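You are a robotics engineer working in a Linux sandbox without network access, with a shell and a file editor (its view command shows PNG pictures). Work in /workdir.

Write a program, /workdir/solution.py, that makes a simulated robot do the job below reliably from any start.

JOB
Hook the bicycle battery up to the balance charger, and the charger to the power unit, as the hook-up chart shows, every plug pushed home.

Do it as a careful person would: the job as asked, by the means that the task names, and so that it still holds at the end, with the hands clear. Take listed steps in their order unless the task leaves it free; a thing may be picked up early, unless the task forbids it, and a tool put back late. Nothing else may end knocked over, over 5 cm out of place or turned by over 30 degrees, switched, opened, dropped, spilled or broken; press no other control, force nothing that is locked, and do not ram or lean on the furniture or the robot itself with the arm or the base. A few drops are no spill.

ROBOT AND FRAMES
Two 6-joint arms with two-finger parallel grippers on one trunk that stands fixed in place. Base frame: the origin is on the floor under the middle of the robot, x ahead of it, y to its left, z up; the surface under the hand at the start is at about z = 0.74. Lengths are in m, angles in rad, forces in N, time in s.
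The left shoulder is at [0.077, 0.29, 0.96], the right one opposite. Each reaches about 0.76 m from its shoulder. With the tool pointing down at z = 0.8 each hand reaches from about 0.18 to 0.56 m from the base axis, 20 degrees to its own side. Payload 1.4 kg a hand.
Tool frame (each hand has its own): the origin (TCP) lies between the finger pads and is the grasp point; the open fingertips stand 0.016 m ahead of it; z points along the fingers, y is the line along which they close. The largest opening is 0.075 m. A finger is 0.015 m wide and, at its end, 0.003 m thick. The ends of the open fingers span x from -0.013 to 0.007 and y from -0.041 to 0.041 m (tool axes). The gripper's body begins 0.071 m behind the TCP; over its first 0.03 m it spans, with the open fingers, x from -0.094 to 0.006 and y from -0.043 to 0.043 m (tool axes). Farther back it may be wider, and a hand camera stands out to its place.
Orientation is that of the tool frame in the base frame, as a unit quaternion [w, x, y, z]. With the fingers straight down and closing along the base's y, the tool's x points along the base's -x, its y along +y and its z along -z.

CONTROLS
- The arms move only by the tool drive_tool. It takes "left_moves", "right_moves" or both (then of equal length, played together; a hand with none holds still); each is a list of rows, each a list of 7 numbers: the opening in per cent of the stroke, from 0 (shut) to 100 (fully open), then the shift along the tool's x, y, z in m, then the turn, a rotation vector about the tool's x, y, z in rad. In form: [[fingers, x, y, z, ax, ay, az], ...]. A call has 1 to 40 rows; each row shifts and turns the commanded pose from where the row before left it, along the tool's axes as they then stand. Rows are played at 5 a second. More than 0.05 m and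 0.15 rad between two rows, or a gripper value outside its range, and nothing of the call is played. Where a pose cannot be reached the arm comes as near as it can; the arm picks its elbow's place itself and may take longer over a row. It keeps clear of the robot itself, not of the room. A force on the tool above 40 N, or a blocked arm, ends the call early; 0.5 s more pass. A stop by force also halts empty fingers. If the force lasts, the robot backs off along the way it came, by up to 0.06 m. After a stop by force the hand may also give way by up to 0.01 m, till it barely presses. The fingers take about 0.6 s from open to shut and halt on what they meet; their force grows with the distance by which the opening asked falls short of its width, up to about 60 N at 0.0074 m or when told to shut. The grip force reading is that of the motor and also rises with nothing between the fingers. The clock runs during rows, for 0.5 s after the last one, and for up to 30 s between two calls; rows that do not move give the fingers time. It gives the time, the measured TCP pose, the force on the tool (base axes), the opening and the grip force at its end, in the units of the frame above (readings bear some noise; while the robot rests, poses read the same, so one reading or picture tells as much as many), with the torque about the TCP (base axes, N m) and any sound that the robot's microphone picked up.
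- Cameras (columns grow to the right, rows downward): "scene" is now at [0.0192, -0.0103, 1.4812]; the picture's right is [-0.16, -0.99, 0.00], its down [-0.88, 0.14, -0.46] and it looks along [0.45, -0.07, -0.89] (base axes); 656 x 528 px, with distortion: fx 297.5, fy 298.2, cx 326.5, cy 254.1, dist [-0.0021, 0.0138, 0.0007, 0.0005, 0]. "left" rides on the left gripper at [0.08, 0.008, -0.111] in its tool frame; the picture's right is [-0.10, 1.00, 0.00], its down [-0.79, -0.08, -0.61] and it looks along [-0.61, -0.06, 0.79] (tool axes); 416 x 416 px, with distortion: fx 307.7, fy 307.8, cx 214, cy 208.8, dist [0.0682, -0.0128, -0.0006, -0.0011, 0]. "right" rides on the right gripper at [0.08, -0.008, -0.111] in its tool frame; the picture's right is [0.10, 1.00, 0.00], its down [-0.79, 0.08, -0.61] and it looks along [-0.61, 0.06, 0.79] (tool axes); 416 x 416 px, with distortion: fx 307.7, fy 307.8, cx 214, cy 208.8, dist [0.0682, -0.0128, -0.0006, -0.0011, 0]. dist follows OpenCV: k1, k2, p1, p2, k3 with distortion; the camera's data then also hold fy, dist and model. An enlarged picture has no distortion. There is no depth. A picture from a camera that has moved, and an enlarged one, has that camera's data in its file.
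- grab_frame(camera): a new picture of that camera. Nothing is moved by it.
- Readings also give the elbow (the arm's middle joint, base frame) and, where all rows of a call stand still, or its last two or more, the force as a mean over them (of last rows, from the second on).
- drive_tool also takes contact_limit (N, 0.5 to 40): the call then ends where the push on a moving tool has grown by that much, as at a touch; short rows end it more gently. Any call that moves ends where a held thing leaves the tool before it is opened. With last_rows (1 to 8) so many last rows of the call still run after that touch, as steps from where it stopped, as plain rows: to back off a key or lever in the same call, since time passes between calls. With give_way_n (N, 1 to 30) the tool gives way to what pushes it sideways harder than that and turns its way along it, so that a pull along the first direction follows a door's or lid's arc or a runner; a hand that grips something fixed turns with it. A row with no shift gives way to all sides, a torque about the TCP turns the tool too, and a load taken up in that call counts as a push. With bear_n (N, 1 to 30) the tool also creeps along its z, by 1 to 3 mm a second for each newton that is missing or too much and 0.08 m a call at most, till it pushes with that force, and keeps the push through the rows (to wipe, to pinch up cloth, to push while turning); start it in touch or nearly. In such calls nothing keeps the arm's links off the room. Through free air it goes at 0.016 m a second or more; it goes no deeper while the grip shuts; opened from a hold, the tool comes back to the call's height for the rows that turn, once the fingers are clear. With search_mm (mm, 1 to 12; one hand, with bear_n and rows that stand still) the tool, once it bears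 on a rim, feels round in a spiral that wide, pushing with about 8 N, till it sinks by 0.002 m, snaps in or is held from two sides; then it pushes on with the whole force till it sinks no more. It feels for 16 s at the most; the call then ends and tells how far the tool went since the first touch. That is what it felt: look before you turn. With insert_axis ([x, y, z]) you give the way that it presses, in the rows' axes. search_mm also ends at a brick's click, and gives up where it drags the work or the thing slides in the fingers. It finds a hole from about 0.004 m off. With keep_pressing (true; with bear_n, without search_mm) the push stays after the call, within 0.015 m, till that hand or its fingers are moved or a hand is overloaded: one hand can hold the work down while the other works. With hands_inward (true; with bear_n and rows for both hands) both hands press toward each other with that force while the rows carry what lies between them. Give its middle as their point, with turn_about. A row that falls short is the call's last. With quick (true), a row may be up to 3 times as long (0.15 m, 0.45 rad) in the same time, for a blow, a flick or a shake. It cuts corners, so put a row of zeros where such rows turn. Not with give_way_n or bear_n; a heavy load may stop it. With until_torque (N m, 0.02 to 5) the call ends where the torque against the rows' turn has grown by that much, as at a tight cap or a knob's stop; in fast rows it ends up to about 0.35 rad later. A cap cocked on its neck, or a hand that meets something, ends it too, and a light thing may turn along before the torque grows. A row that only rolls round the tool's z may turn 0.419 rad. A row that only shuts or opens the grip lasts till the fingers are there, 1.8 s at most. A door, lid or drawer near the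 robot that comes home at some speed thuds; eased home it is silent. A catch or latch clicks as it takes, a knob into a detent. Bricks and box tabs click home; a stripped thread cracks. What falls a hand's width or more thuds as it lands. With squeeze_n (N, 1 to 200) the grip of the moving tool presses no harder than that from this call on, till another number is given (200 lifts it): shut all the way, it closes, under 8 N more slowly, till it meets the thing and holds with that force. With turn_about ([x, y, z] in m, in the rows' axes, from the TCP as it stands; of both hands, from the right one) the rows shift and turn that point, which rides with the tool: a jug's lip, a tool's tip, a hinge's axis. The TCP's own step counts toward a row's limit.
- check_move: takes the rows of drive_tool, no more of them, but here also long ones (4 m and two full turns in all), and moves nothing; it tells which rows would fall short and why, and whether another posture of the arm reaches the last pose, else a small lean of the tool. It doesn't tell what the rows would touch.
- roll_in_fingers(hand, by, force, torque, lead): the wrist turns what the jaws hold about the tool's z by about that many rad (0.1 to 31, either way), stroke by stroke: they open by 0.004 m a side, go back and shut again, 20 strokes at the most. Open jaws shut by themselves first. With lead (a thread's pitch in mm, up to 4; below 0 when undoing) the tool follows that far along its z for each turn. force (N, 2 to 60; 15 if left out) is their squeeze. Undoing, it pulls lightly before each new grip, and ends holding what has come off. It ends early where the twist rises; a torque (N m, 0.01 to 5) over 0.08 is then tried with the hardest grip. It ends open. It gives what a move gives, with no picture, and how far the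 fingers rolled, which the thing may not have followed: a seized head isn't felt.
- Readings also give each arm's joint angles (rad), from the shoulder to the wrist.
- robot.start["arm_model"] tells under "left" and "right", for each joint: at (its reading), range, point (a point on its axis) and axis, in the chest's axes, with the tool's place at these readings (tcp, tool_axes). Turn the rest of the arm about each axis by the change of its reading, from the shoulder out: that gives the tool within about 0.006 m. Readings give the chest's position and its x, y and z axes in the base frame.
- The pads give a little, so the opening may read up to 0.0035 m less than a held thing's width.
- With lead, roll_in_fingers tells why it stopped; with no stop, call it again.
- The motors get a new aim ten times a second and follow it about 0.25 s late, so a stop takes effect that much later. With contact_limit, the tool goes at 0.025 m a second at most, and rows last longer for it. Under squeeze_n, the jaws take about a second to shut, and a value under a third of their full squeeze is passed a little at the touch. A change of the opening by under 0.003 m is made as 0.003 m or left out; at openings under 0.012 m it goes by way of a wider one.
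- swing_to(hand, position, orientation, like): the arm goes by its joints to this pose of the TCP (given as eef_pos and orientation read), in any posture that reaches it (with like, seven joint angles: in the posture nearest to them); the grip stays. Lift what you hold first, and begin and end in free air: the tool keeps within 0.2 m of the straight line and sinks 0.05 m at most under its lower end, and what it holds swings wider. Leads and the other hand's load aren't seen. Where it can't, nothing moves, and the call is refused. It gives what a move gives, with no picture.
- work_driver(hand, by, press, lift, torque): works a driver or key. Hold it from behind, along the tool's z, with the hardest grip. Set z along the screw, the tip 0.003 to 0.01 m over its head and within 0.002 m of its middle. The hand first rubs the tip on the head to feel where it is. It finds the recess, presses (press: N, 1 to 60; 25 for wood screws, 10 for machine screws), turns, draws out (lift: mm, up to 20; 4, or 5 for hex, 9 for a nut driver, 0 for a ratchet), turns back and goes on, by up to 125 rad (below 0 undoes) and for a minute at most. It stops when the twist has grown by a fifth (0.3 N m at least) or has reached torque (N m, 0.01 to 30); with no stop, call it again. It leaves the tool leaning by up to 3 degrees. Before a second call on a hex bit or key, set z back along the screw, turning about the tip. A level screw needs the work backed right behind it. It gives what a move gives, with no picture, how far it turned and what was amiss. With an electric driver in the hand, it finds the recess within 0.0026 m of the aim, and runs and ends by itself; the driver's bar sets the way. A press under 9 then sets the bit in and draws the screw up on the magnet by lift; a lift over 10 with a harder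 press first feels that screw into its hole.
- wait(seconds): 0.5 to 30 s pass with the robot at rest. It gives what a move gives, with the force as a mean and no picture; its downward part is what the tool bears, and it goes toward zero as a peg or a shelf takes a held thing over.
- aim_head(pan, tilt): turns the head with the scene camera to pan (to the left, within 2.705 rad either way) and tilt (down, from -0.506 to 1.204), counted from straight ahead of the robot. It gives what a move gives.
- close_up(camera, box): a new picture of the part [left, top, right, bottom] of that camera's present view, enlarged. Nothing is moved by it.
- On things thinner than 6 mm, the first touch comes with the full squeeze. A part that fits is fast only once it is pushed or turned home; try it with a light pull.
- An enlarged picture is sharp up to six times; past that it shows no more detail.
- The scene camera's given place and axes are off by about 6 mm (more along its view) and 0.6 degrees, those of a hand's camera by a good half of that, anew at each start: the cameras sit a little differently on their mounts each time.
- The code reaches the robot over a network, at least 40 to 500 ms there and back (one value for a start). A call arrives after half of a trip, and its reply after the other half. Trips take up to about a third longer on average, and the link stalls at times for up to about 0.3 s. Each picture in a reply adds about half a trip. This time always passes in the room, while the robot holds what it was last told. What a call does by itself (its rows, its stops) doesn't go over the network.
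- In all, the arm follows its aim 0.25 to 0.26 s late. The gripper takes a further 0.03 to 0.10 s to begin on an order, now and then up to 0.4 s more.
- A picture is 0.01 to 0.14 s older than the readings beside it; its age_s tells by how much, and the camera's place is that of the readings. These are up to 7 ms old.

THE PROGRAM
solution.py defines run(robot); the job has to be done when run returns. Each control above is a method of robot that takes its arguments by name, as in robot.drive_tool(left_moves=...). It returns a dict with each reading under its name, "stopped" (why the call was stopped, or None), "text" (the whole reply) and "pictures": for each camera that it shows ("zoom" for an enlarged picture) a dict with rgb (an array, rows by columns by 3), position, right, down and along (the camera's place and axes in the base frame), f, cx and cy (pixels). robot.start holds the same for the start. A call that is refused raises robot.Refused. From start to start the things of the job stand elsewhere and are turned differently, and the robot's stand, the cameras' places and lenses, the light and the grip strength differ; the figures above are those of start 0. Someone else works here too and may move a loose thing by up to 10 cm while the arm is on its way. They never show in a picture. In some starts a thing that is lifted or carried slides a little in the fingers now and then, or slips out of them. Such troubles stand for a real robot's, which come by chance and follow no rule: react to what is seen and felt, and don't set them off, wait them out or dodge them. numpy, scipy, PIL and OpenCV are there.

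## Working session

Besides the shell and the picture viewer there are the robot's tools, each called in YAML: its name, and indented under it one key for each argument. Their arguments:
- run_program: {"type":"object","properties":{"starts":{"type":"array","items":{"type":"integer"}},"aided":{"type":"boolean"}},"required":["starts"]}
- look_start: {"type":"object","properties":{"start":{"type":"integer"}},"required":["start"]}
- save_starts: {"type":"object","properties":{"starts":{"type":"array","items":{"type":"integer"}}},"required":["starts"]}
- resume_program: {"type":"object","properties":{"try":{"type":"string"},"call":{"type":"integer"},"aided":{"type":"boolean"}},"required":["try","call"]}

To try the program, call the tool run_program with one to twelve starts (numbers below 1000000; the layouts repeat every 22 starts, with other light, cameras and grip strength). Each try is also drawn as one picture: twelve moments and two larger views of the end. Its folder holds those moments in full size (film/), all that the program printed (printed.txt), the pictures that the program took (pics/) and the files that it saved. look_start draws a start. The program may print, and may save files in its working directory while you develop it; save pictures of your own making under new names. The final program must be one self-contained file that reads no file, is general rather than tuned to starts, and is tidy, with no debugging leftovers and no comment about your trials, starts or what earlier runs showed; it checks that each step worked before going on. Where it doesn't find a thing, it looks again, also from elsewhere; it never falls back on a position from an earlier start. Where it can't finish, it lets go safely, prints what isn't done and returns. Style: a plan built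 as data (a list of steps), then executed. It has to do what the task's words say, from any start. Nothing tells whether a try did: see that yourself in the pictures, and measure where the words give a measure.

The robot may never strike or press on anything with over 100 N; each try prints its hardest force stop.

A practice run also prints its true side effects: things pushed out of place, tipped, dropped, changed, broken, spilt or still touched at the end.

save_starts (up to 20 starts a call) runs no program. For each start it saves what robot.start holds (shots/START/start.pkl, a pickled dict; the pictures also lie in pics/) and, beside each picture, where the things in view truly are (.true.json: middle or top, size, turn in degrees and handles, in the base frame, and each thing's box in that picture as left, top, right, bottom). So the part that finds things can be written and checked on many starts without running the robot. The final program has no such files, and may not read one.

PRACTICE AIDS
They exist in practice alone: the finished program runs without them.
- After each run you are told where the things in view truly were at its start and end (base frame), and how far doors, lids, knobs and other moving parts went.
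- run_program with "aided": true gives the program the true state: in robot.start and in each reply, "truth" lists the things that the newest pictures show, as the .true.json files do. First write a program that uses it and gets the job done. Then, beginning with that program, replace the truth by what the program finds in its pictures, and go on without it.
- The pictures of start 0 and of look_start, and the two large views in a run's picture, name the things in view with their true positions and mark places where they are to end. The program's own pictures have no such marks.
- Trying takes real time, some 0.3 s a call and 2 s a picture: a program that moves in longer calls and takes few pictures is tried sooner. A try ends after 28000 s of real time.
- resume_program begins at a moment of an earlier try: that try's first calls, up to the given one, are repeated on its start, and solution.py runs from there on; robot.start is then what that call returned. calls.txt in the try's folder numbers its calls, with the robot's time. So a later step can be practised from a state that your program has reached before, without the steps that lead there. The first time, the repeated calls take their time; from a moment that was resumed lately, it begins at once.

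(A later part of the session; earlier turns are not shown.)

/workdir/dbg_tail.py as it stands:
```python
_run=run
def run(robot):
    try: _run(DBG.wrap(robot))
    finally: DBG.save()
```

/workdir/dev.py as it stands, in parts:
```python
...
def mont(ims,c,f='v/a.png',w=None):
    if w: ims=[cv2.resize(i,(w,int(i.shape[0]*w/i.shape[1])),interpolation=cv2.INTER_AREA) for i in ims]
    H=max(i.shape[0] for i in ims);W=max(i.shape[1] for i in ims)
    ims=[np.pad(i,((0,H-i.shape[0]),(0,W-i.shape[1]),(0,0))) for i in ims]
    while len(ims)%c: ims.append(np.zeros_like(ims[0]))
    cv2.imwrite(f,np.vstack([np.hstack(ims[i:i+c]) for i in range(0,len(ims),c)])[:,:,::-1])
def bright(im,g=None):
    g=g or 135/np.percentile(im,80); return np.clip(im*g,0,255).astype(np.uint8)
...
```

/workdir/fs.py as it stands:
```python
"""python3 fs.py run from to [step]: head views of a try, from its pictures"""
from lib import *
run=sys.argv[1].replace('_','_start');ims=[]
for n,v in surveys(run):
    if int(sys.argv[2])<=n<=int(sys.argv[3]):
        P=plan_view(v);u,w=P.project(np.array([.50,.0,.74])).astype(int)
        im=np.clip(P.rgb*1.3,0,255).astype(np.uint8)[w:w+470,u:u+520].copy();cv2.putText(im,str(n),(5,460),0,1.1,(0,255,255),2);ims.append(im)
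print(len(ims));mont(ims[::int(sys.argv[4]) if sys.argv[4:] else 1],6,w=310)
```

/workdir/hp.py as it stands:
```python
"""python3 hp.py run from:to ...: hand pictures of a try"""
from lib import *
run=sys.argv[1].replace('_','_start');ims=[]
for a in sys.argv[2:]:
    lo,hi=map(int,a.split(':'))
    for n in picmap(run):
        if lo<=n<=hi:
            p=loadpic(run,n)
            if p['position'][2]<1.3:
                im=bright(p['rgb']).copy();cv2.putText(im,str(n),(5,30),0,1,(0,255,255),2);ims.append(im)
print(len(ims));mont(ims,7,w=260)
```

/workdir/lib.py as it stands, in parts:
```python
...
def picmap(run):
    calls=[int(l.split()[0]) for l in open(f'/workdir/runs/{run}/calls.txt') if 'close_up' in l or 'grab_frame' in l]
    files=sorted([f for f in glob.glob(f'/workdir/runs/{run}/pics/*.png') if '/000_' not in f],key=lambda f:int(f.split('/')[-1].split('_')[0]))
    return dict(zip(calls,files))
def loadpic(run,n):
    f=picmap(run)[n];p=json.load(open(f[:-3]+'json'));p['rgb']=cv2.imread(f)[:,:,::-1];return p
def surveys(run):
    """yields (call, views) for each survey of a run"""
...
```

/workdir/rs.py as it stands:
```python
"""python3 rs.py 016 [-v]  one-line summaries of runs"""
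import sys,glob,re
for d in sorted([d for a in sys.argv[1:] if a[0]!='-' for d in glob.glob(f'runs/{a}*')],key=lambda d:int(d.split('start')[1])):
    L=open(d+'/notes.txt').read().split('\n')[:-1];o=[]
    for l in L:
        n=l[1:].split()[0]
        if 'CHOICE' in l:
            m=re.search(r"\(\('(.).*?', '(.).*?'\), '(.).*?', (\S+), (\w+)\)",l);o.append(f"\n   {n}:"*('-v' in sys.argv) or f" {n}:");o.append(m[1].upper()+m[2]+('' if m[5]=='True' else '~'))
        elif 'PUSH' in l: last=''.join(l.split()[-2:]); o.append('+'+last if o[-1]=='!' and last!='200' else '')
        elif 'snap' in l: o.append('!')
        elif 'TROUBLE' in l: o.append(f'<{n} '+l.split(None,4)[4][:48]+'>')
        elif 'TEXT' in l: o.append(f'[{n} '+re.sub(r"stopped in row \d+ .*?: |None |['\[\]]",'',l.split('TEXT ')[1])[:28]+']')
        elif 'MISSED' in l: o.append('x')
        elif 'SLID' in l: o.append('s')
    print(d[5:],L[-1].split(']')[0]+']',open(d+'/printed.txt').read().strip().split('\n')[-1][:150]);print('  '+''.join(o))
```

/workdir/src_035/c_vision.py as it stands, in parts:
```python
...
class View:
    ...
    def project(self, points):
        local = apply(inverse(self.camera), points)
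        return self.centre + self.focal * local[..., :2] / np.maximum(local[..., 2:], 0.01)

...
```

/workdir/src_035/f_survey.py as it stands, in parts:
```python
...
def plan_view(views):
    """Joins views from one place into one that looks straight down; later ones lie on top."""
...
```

View /workdir/runs/036_start185/film.png

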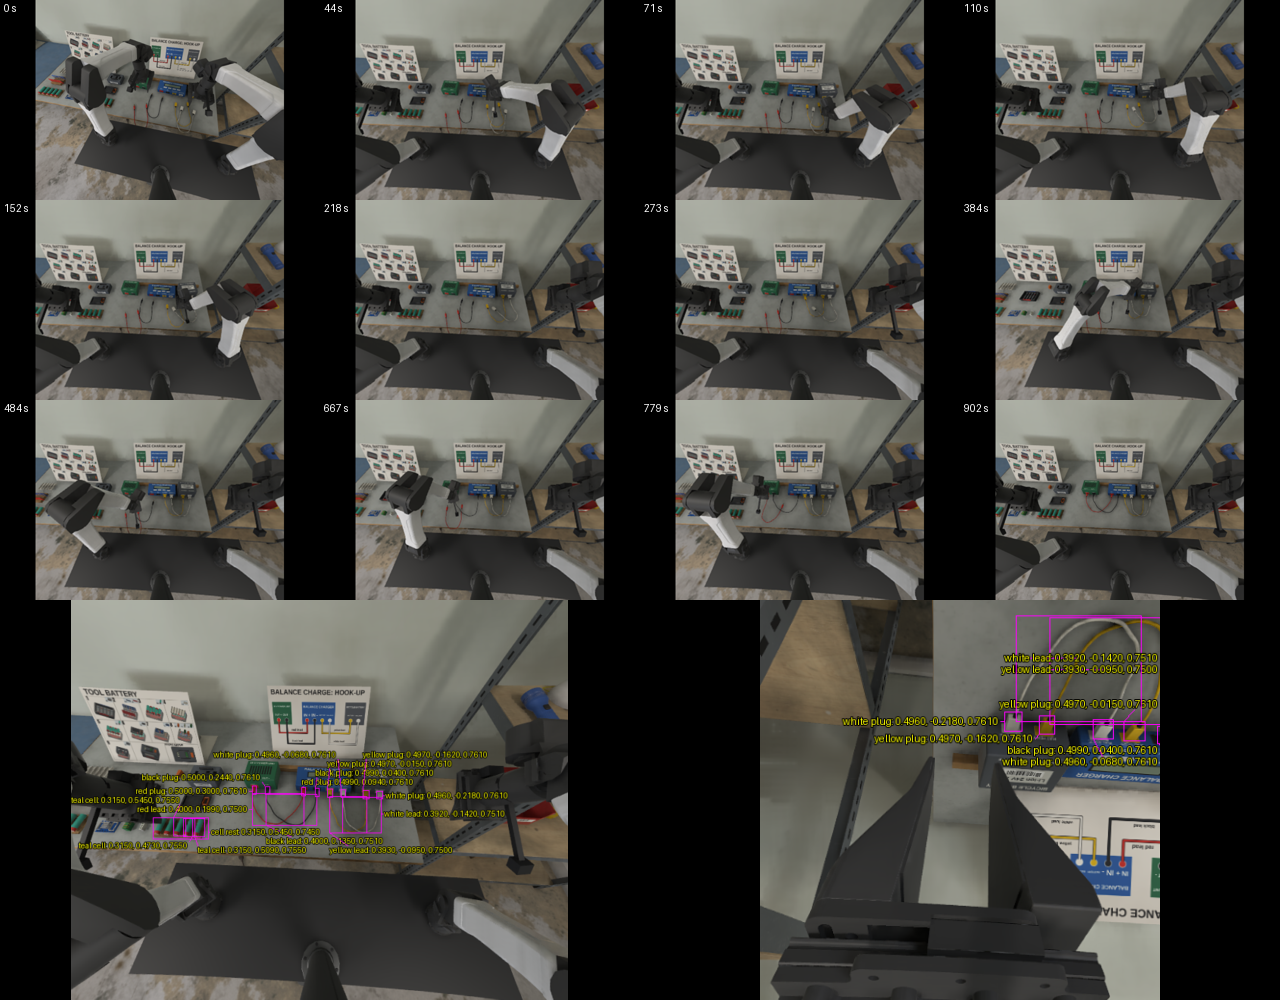

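```bash
cd /workdir && cat nt.sh; for s in 121 122 123 124 125 126 127 128 129 131 142 164; do ./nt.sh 035_$s 0 9999 > /tmp/n_$s.txt; echo $s snaps $(grep -c snap /tmp/n_$s.txt) pops $(grep -c "pop" /tmp/n_$s.txt) thud $(grep -c thud /tmp/n_$s.txt); done; grep -h snap /tmp/n_124.txt | cut -c1-200; python3 fs.py 036_185 0 330
```

```text
#!/bin/bash
# nt.sh 016_6 from to [exclude-regex]
awk -F'[][ ]' -v a=$2 -v b=$3 '$2>=a && $2<=b' /workdir/runs/${1/_/_start}/notes.txt | grep -v -E "${4:-settle|device|loose|socket|fits|survey|check|clearance}" | sed -E 's/ +/ /g; s/([0-9]\.[0-9])[0-9] /\1 /g' | cut -c1-150
121 snaps 8 pops 0 thud 0
122 snaps 8 pops 0 thud 0
123 snaps 8 pops 0 thud 0
124 snaps 8 pops 0 thud 0
125 snaps 8 pops 0 thud 0
126 snaps 8 pops 0 thud 0
127 snaps 8 pops 0 thud 0
128 snaps 8 pops 0 thud 0
129 snaps 8 pops 0 thud 0
131 snaps 8 pops 0 thud 0
142 snaps 8 pops 0 thud 0
164 snaps 8 pops 0 thud 0
[105 179] TEXT None ['heard: snap']
[148 240] TEXT None ['heard: snap']
[194 304] TEXT None ['heard: snap']
[262 403] TEXT None ['heard: snap']
[308 470] TEXT None ['heard: snap']
[376 557] TEXT None ['heard: snap']
[446 664] TEXT None ['heard: snap']
[491 723] TEXT None ['heard: snap']
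9
```

View /workdir/v/a.png

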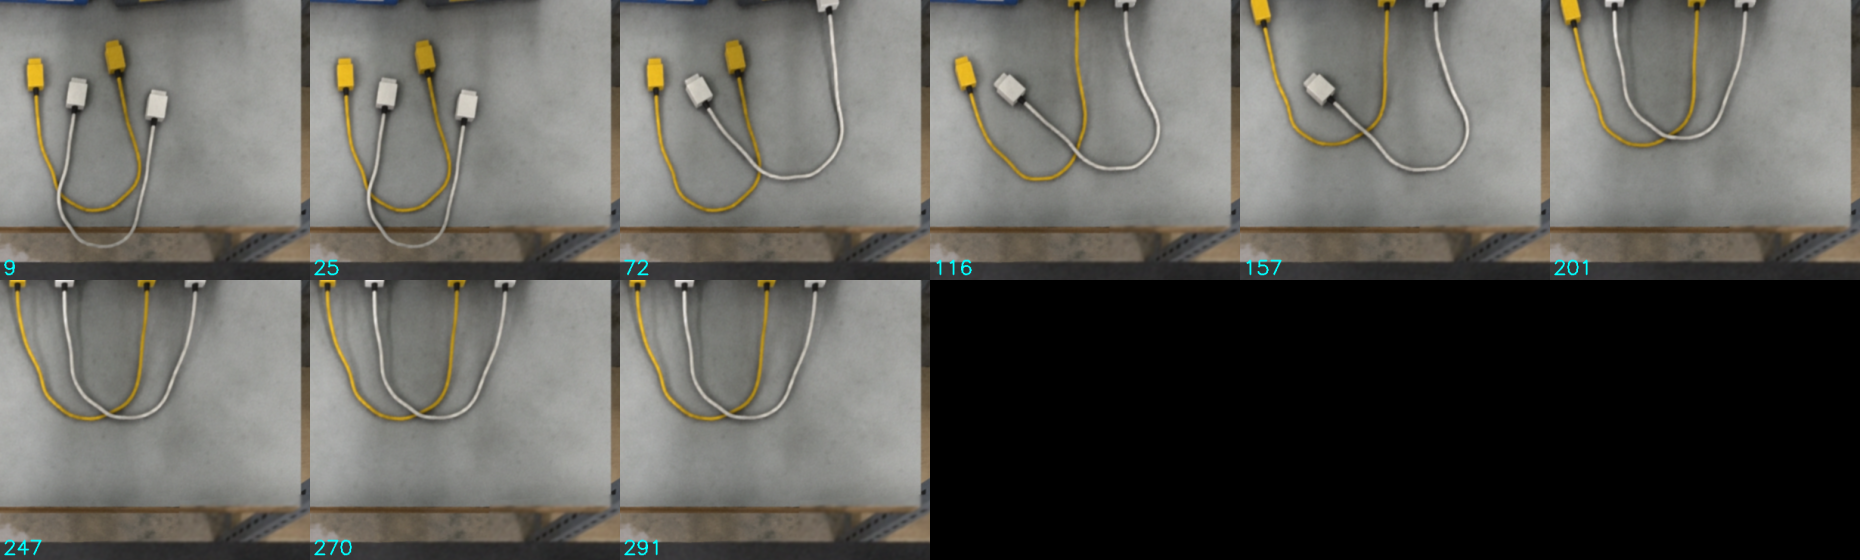

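```bash
cd /workdir && cat > fp.py <<'E'
"""python3 fp.py run from to: head views of a try, whole bench"""
from lib import *
run=sys.argv[1].replace('_','_start');ims=[]
for n,v in surveys(run):
    if int(sys.argv[2])<=n<=int(sys.argv[3]):
        P=plan_view(v);u,w=P.project(np.array([.60,.40,.74])).astype(int)
        im=np.clip(P.rgb*1.3,0,255).astype(np.uint8)[w:w+560,u:u+1120].copy();cv2.putText(im,str(n),(5,550),0,1.5,(0,255,255),2);ims.append(im)
print(len(ims));mont(ims,3,w=620)
E
python3 fp.py 036_185 200 999
```

```text
9
```

View /workdir/v/a.png

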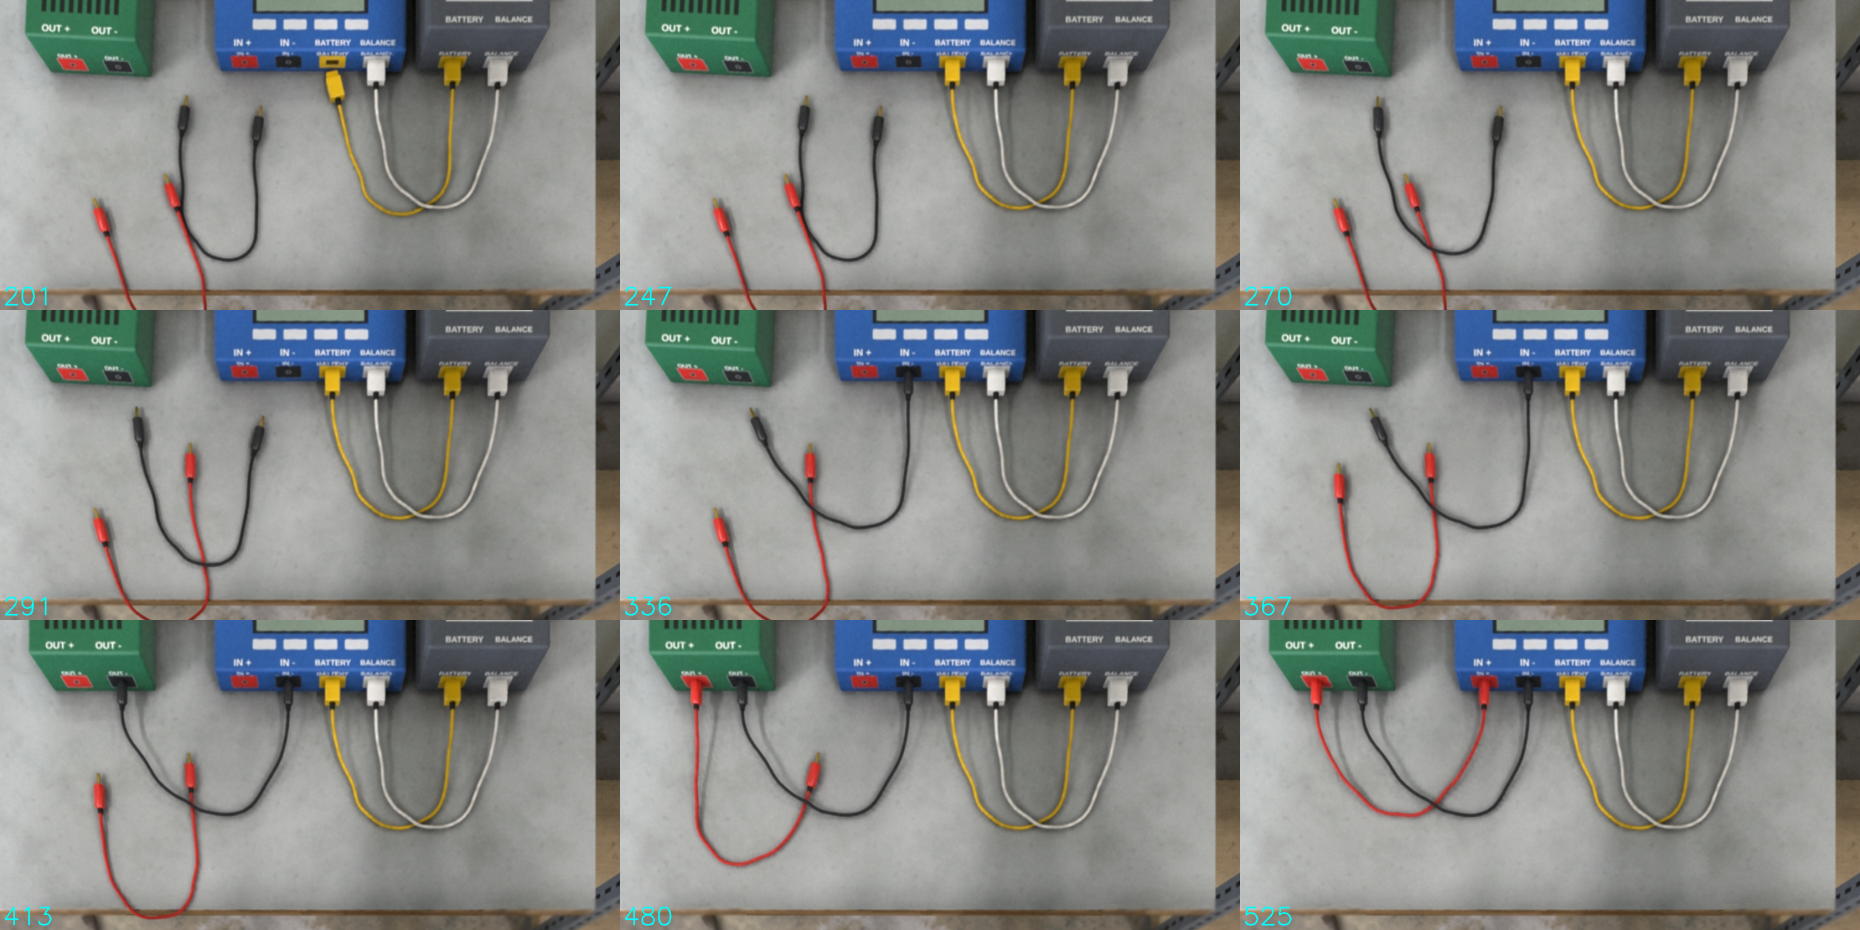

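```bash
cd /workdir && python3 hp.py 036_185 116:157; sed -n 112,160p runs/036_start185/calls.txt | tr '\n' ';'
```

```text
12
112 208.2 s drive_tool;113 208.7 s close_up;114 209.3 s close_up;115 210.0 s close_up;116 210.7 s close_up;117 217.9 s check_move;118 222.3 s drive_tool;119 222.7 s close_up;120 224.9 s drive_tool;121 226.2 s drive_tool;122 226.6 s close_up;123 228.8 s drive_tool;124 230.9 s drive_tool;125 231.4 s close_up;126 233.0 s drive_tool;127 234.6 s drive_tool;128 236.3 s drive_tool;129 239.8 s drive_tool;130 240.3 s close_up;131 242.1 s drive_tool;132 242.4 s close_up;133 245.6 s drive_tool;134 246.9 s drive_tool;135 247.3 s close_up;136 248.8 s drive_tool;137 249.2 s close_up;138 250.8 s drive_tool;139 251.2 s close_up;140 252.8 s drive_tool;141 253.2 s close_up;142 254.8 s drive_tool;143 255.2 s close_up;144 256.9 s drive_tool;145 258.7 s drive_tool;146 259.1 s close_up;147 261.4 s drive_tool;148 261.8 s close_up;149 264.2 s drive_tool;150 265.5 s drive_tool;151 267.0 s drive_tool;152 269.1 s drive_tool;153 273.2 s drive_tool;154 273.6 s close_up;155 274.3 s close_up;156 274.9 s close_up;157 275.5 s close_up;158 282.8 s check_move;159 286.7 s drive_tool;160 287.0 s close_up;
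```

View /workdir/v/a.png

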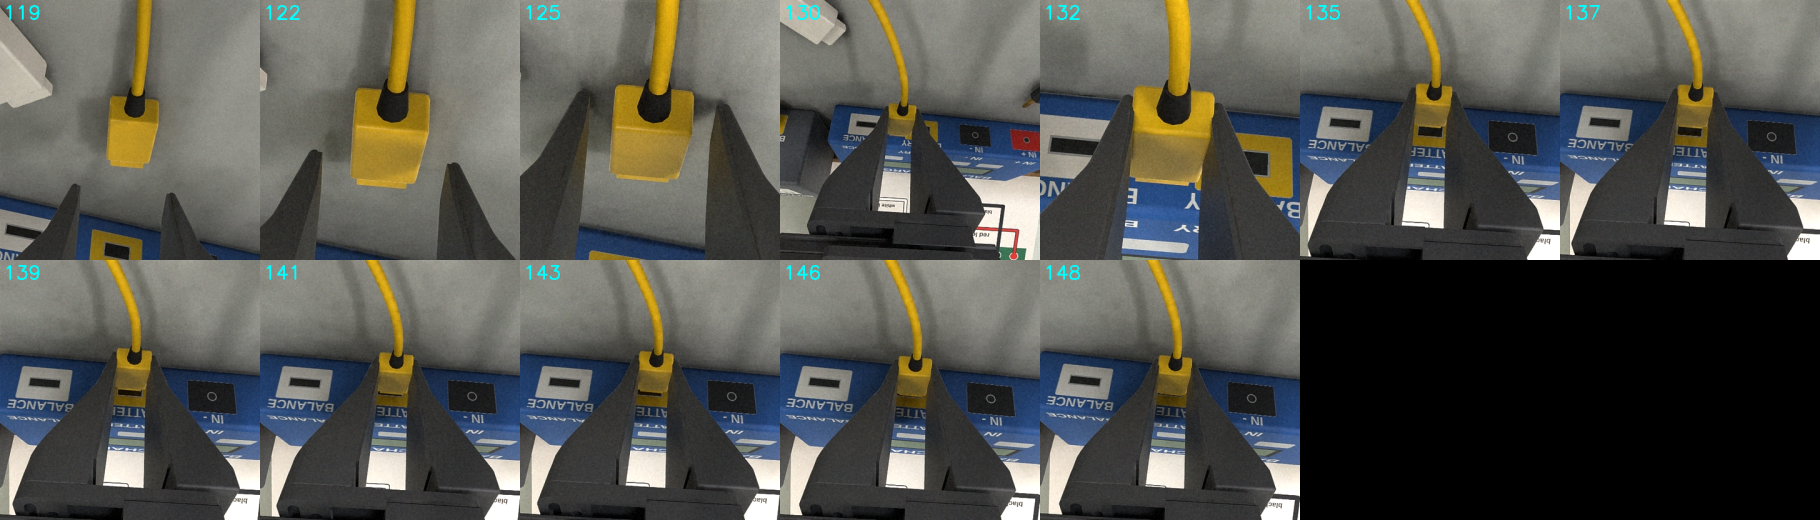

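```bash
cd /workdir && sed -n 200,246p runs/036_start185/calls.txt | tr '\n' ';'; cat > hz.py <<'E'
from lib import *
run=sys.argv[1].replace('_','_start');ims=[]
for n in map(int,sys.argv[2:]):
    p=loadpic(run,n);im=bright(p['rgb']);h,w=im.shape[:2]
    im=cv2.resize(im[int(h*.25):int(h*.65),int(w*.32):int(w*.72)],(450,450),interpolation=cv2.INTER_CUBIC).copy();cv2.putText(im,str(n),(5,30),0,1,(0,255,255),2);ims.append(im)
mont(ims,4,w=450)
E
python3 - <<'E'
import sys;sys.path.insert(0,'.')
from lib import *
print([n for n in picmap('036_start185') if 201<n<247])
E
cat inj4.py; cat build.sh
```

```text
200 349.3 s close_up;201 349.9 s close_up;202 357.3 s check_move;203 362.9 s drive_tool;204 363.3 s close_up;205 365.5 s drive_tool;206 366.8 s drive_tool;207 368.1 s drive_tool;208 368.6 s close_up;209 370.6 s drive_tool;210 372.7 s drive_tool;211 373.2 s close_up;212 374.8 s drive_tool;213 376.3 s drive_tool;214 378.0 s drive_tool;215 381.5 s drive_tool;216 381.9 s close_up;217 383.6 s drive_tool;218 384.9 s drive_tool;219 386.2 s drive_tool;220 386.6 s close_up;221 389.7 s drive_tool;222 391.0 s drive_tool;223 391.4 s close_up;224 392.9 s drive_tool;225 393.4 s close_up;226 394.9 s drive_tool;227 395.3 s close_up;228 396.9 s drive_tool;229 397.3 s close_up;230 398.9 s drive_tool;231 399.3 s close_up;232 400.8 s drive_tool;233 402.5 s drive_tool;234 403.0 s close_up;235 405.6 s drive_tool;236 405.9 s close_up;237 409.3 s drive_tool;238 409.7 s close_up;239 414.3 s drive_tool;240 415.8 s drive_tool;241 417.3 s drive_tool;242 419.5 s drive_tool;243 424.5 s drive_tool;244 424.9 s close_up;245 425.5 s close_up;246 426.1 s close_up;[204, 208, 211, 216, 220, 223, 225, 227, 229, 231, 234, 236, 238, 244, 245, 246]

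_i=Job.__init__
def _init(s,robot):
    for c in ('scene','left','right'): robot.start['pictures'].update(robot.grab_frame(camera=c)['pictures'])
    robot.start.update({k:v for k,v in robot.wait(seconds=.5).items() if k!='pictures'})
    robot.start.setdefault('arm_model',{"left": {"at": [0.58835, 0.35605, 0.0, 1.43588, 1.3439, 1.58197, 0.58573], "range": [[-2.58309, 3.01942], [-1.53589, 2.05949], [0.0, 0.0], [0.03491, 3.05433], [-1.53589, 1.53589], [0.03491, 3.10669], [-2.05949, 2.05949]], "point": [[0.06, 0.3, -0.0409], [0.0766, 0.2889, 0.0], [0.0766, 0.2889, 0.0], [0.1532, 0.2378, 0.2474], [0.363, 0.0979, 0.2522], [0.3962, 0.0757, 0.1785], [0.3637, 0.0978, 0.143]], "axis": [[0.0, 0.0, -1.0], [0.555, 0.8319, 0.0], [0.0, 0.0, 0.0], [0.555, 0.8319, 0.0], [0.555, 0.8319, 0.0], [0.8319, -0.555, 0.0058], [-0.0111, -0.0061, 0.9999]], "slides": [False, False, False, False, False, False, False], "tcp": [0.3212, 0.0988, 0.0115], "tool_axes": [[-0.9999, 0.0026, -0.0111], [0.0026, 1.0, 0.0062], [0.0111, 0.0061, -0.9999]]}, "right": {"at": [0.4777, 0.16493, 0.0, 1.68058, 1.28753, 1.56416, 0.48101], "range": [[-2.58309, 3.01942], [-1.53589, 2.05949], [0.0, 0.0], [0.03491, 3.05433], [-1.53589, 1.53589], [0.03491, 3.10669], [-2.05949, 2.05949]], "point": [[0.06, -0.3, -0.0409], [0.0777, -0.2908, 0.0], [0.0777, -0.2908, 0.0], [0.1162, -0.2709, 0.2604], [0.3401, -0.155, 0.2517], [0.3758, -0.1365, 0.1781], [0.3409, -0.1544, 0.1424]], "axis": [[0.0, 0.0, 1.0], [-0.4597, 0.8881, 0.0], [0.0, 0.0, 0.0], [-0.4597, 0.8881, 0.0], [-0.4597, 0.8881, 0.0], [-0.888, -0.4597, -0.0086], [0.0046, 0.0099, -0.9999]], "slides": [False, False, False, False, False, False, False], "tcp": [0.2975, -0.1529, 0.0112], "tool_axes": [[-1.0, 0.0033, -0.0046], [0.0033, 0.9999, 0.0099], [0.0046, 0.0099, -0.9999]]}})
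    robot.start.setdefault('chest position',[-0.0001, -0.0001, 0.9598])
    _i(s,robot);s.pushed_home|={('charger','yellow'),('charger','white'),('battery','white')}
Job.__init__=_init
#!/bin/bash
# ./build.sh dev [extra.py]  |  ./build.sh final
cd /workdir
if [ "$1" = final ]; then cat src/*.py | grep -v '#dbg' > solution.py
else cat dbg_head.py src/*.py $2 dbg_tail.py > solution.py; fi
python3 -m py_compile solution.py && wc -l solution.py
```

```bash
cd /workdir && python3 hz.py 036_185 141 143 146 148 229 231 234 238; ./build.sh dev; grep -l "left the tool" runs/*/printed.txt runs/*/notes.txt
```

```text
1416 solution.py
runs/020_start43/printed.txt
runs/036_start185/printed.txt
runs/020_start43/notes.txt
```

View /workdir/v/a.png

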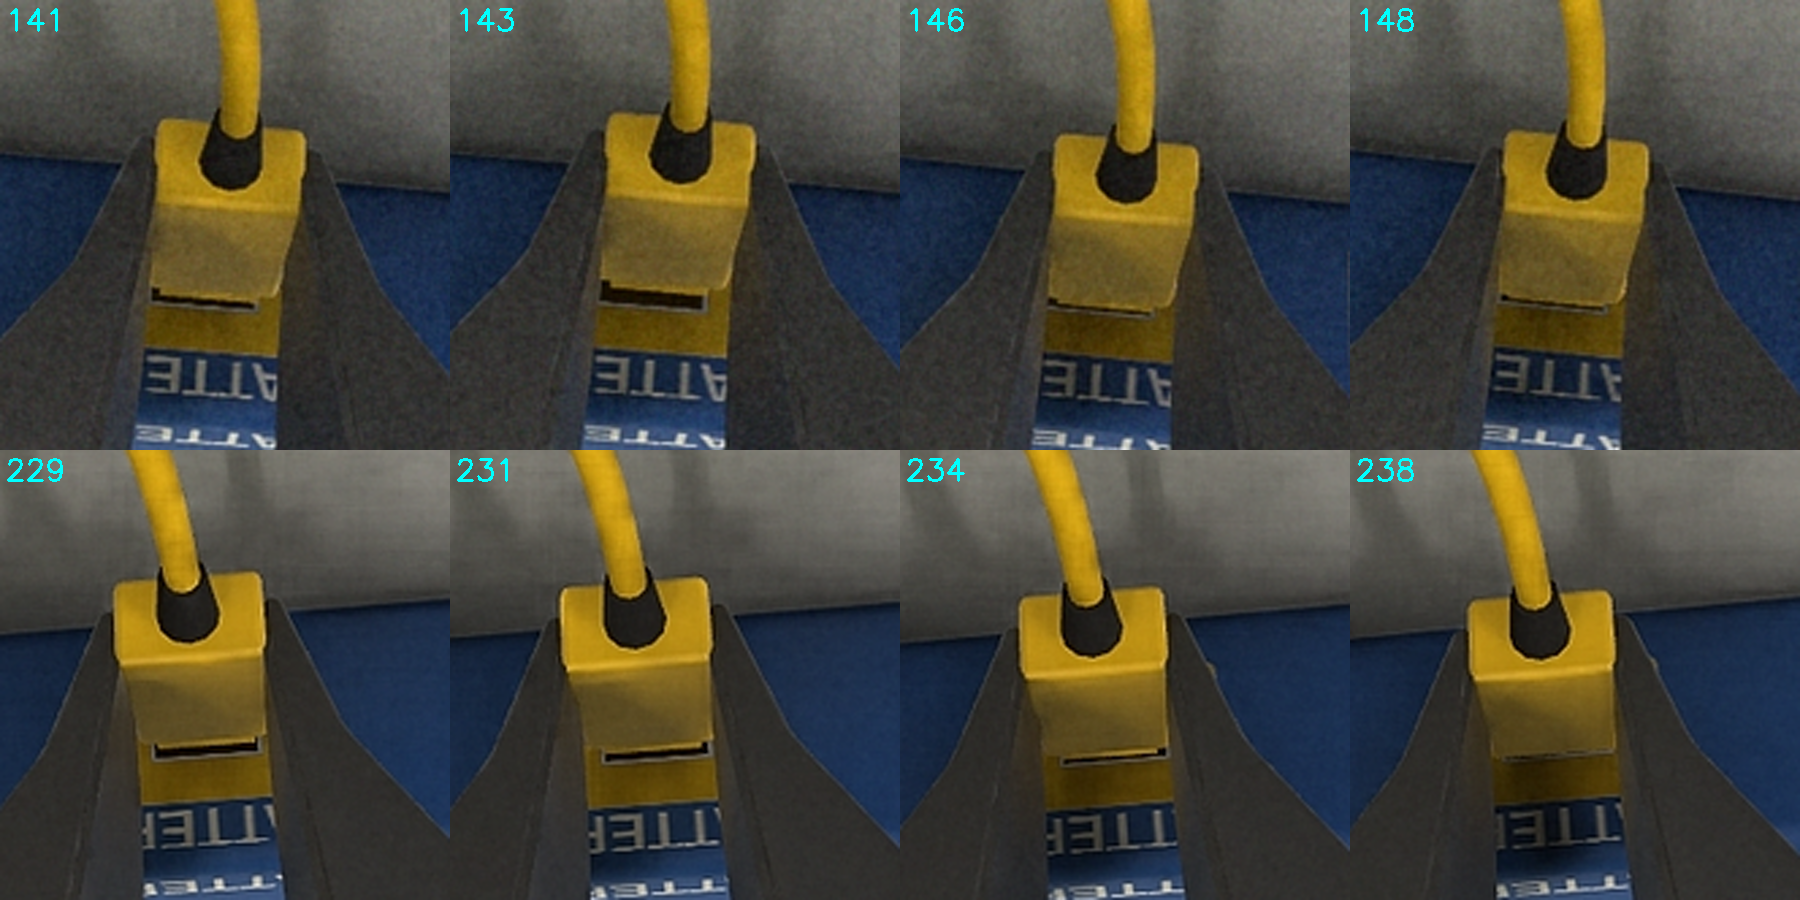

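run_program:
  starts: [185,178]

```text
start 185: the program ran to its end; ended at 824 s after 478 calls; force stops 0; side effects: none; picture: runs/037_start185/film.png
truly, at the start (base frame, m): red lead middle [0.234, 0.196, 0.741]; red plug middle [0.323, 0.277, 0.746], turned -71.0 degrees; red plug middle [0.354, 0.188, 0.746], turned -71.0 degrees; black lead middle [0.335, 0.128, 0.743]; black plug middle [0.451, 0.171, 0.746], turned -98.0 degrees; black plug middle [0.438, 0.078, 0.746], turned -98.0 degrees; yellow lead middle [0.313, -0.102, 0.743]; yellow plug middle [0.408, -0.036, 0.746], turned -87.0 degrees; yellow plug middle [0.428, -0.128, 0.746], turned -79.0 degrees; white lead middle [0.273, -0.115, 0.744]; white plug middle [0.386, -0.084, 0.746], turned -98.0 degrees; white plug middle [0.372, -0.177, 0.746], turned -99.0 degrees; green power unit middle [0.551, 0.275, 0.775], turned -93.0 degrees; grey bicycle battery middle [0.544, -0.194, 0.78], turned -84.0 degrees; blue balance charger middle [0.545, 0.015, 0.761], turned -92.0 degrees; teal cell middle [0.315, 0.473, 0.755], turned -90.0 degrees
truly, at the end (base frame, m): red lead middle [0.4, 0.195, 0.75]; red plug middle [0.5, 0.301, 0.761], turned -90.0 degrees; red plug middle [0.5, 0.094, 0.761], turned -90.0 degrees; black lead middle [0.4, 0.137, 0.751]; black plug middle [0.5, 0.245, 0.761], turned -90.0 degrees; black plug middle [0.5, 0.04, 0.761], turned -90.0 degrees; yellow lead middle [0.393, -0.092, 0.75]; yellow plug middle [0.497, -0.014, 0.761], turned -90.0 degrees; yellow plug middle [0.497, -0.162, 0.761], turned -90.0 degrees; white lead middle [0.392, -0.144, 0.751]; white plug middle [0.496, -0.068, 0.761], turned -90.0 degrees; white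 plug middle [0.496, -0.218, 0.761], turned -90.0 degrees; teal cell middle [0.315, 0.473, 0.755], turned -90.0 degrees; teal cell middle [0.315, 0.509, 0.755], turned -90.0 degrees; teal cell middle [0.315, 0.545, 0.755], turned -90.0 degrees; cell rest middle [0.315, 0.545, 0.745], turned -90.0 degrees
All eight plugs are home.

start 178: the program ran to its end; ended at 755 s after 549 calls; force stops 0; side effects: none; picture: runs/037_start178/film.png
truly, at the start (base frame, m): red lead middle [0.243, 0.167, 0.742]; red plug middle [0.34, 0.237, 0.746], turned -77.0 degrees; red plug middle [0.361, 0.146, 0.746], turned -77.0 degrees; black lead middle [0.318, 0.01, 0.744]; black plug middle [0.4, 0.098, 0.746], turned -66.0 degrees; black plug middle [0.437, 0.012, 0.746], turned -67.0 degrees; yellow lead middle [0.332, -0.08, 0.744]; yellow plug middle [0.45, -0.07, 0.746], turned -107.0 degrees; yellow plug middle [0.419, -0.159, 0.746], turned -110.0 degrees; white lead middle [0.303, -0.293, 0.743]; white plug middle [0.412, -0.249, 0.746], turned -92.0 degrees; white plug middle [0.409, -0.343, 0.746], turned -92.0 degrees; green power unit middle [0.543, 0.211, 0.775], turned -90.0 degrees; blue balance charger middle [0.547, -0.022, 0.761], turned -94.0 degrees; teal cell middle [0.315, 0.423, 0.755], turned -90.0 degrees; teal cell middle [0.315, 0.459, 0.755], turned -90.0 degrees
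truly, at the end (base frame, m): red lead middle [0.396, 0.149, 0.751]; red plug middle [0.5, 0.238, 0.761], turned -90.0 degrees; red plug middle [0.499, 0.056, 0.761], turned -90.0 degrees; black lead middle [0.396, 0.091, 0.75]; black plug middle [0.499, 0.182, 0.761], turned -90.0 degrees; black plug middle [0.499, 0.002, 0.761], turned -90.0 degrees; yellow lead middle [0.397, -0.145, 0.75]; yellow plug middle [0.497, -0.052, 0.761], turned -90.0 degrees; yellow plug middle [0.497, -0.242, 0.761], turned -90.0 degrees; white lead middle [0.397, -0.202, 0.751]; white plug middle [0.496, -0.106, 0.761], turned -90.0 degrees; white plug middle [0.496, -0.298, 0.761], turned -91.0 degrees; teal cell middle [0.315, 0.423, 0.755], turned -90.0 degrees; teal cell middle [0.315, 0.459, 0.755], turned -90.0 degrees; teal cell middle [0.315, 0.495, 0.755], turned -90.0 degrees; teal cell middle [0.315, 0.531, 0.755], turned -90.0 degrees
All eight plugs are home.
```

```bash
cd /workdir && python3 rs.py 037; ./nt.sh 037_185 116 160; grep -B14 "left the tool" runs/020_start43/notes.txt | cut -c1-170 | head -40; python3 fp.py 036_178 20 999
```

```text
037_start178 [549 755] All eight plugs are home.
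   28:Cb~ 51:By~ 74:Cy~ 95:Bw!+140 139:Cb~ 162:Cy! 206:Cws! 252:By! 295:Cb!+202 346:Pr~ 369:Pr!+140 414:Cr~ 437:Pb~ 459:Cr!+202 505:Pb!+202
037_start185 [478 821] All eight plugs are home.
   26:Bw! 69:Bys! 117:Cy! 161:Cws! 206:Pb~ 228:Cr~ 250:Cb! 301:Pr~ 323:Cr!+202 369:Pbx!+202 435:Pr!+202
[116 202] tops {'wy': 'w'} []
[116 202] efforts [('cy', 0.08), ('cw', 0.22)]
[117 202] CHOICE (('charger', 'yellow'), 'right', 0, True) tilt 30.0 cost 0.5 space 22.6 [403.8 -41.77] 14.6 -> [479.4 -13.96]
[119 216] plug 0.9 [ 0.0 0.9 -1.3 -0.1 0.9 0.62]
[123 222] plug 0.9 [-0.4 -0.1 0.9 0.1 0.0 0.14]
[126 226] plug 0.9 [-0.3 0.1 -0.7 0.0 -0.0 0.08]
[126 226] grasp miss [-0.8 -1.1 0.1 -0.2 0.3 -0.01]
[128 230] gap 16.90
[131 235] tip [-35.4 -26.5 16.1 -0.1 0.0 1.12]
[133 237] held 0.8 [-0.3 -0.0 0.0 0.1 -0.3 -0.09] slid 0.8 [-0.7 -0.0 0.2 0.1 -0.1 -0.09] 16.90
[136 242] tip [-14.5 -2.7 -0.3 0.0 0.1 -0.31]
[138 244] tip [-12.4 -1.1 -0.8 -0.1 0.1 0.06]
[140 246] tip [-6.6 0.8 0.0 0.0 -0.1 0.08]
[142 248] tip [-3.8 0.9 0.5 -0.1 -0.0 -0.01]
[144 250] tip [-0.9 -0.3 -0.7 -0.0 0.1 -0.19]
[147 253] tip [ 1.1 -0.1 -0.3 -0.0 0.5 0.24]
[147 253] ENTERED
[148 256] PUSH 8 0
[149 256] tip [ 1.6 -0.0 -0.3 0.0 0.1 -2.67]
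[150 260] PUSH 14 0
[151 260] tip [ 3.4 -0.0 -0.3 -0.5 -0.4 0.05]
[152 265] TEXT None ['heard: snap']
[152 265] PUSH 20 0
[160 274] tops {'wy': 'w'} []
[160 274] efforts [('cw', 0.1)]
[354 487] CHOICE (('battery', 'yellow'), 'right', 0, True) tilt 38.00 cost 0.93 space 6.64 [ 479.81 -135.13] -16.95 -> [ 521.34 -168.81]
[356 497] plug 0.67 [ 0.26  1.84 -1.27 -0.11  0.17 -0.28]
[358 499] plug 0.56 [-1.05  0.68  1.09 -0.12  0.28  0.04]
[361 503] plug 0.42 [10.23  0.04 -4.46  0.06  0.47  0.22]
[361 503] grasp miss [-11.93  -1.9    2.42  -0.7   -0.    -0.27]
[363 506]    settle [ 1.12  1.25 -0.8 ]
[364 507]    settle [ 1.22  1.25 -0.11]
[365 507] plug 0.57 [-5.86  1.56  4.64 -0.16  0.27 -2.57]
[368 512] plug 0.44 [ 6.43  0.66 -3.91  0.22  0.5   1.42]
[368 512] grasp miss [-7.74 -2.22  1.56 -0.5  -0.16 -1.49]
[370 514] plug 0.82 [-6.86 -0.5   3.82  0.11  4.   -0.26]
[373 518] plug 0.64 [-3.35  1.36 -0.01  0.01  0.15 -0.5 ]
[373 518] grasp miss [ 3.35 -1.56 -2.46 -0.16 -0.01  0.47]
[374 519] gap 17.20
[376 522]    TEXT stopped in row 4 (right hand): the held thing left the tool; the commanded pose is now the measured one []
[376 522] TROUBLE shift_plug stopped in row 4 (right hand): the held thing left the tool; the commanded pose is now the measured one
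17
```

View /workdir/v/a.png

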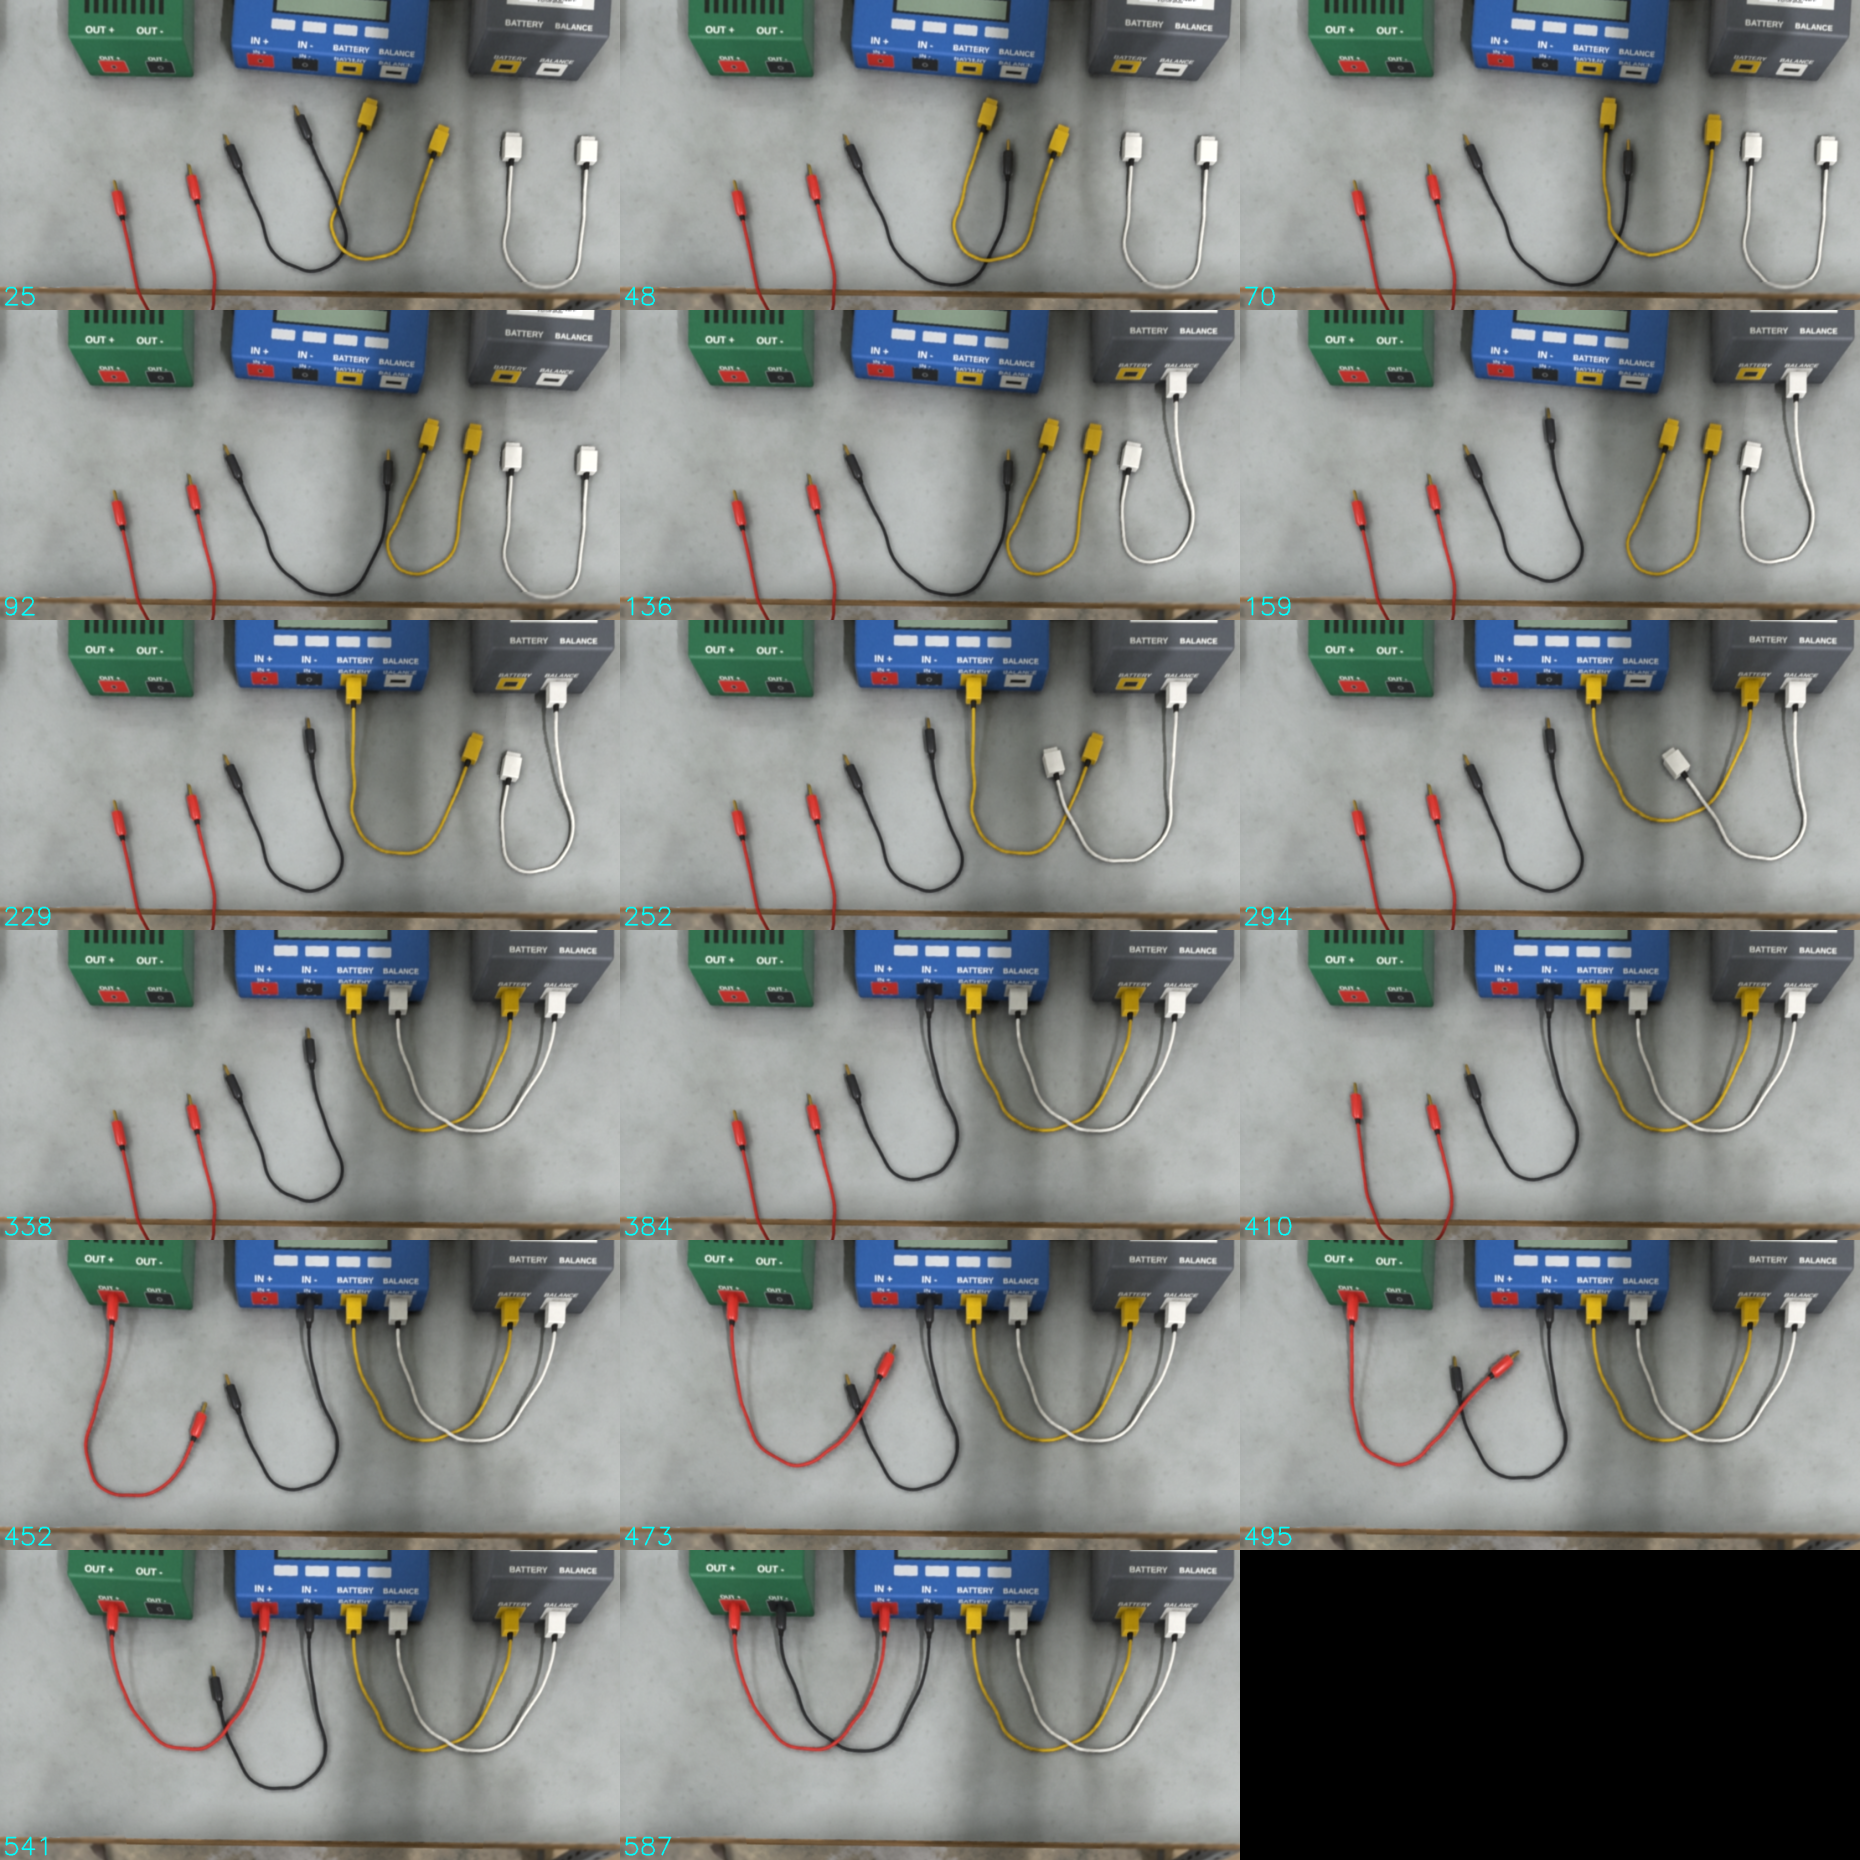

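```bash
cd /workdir && ./build.sh final && cmp solution.py final_036.py && echo same
```

```text
1346 solution.py
same
```

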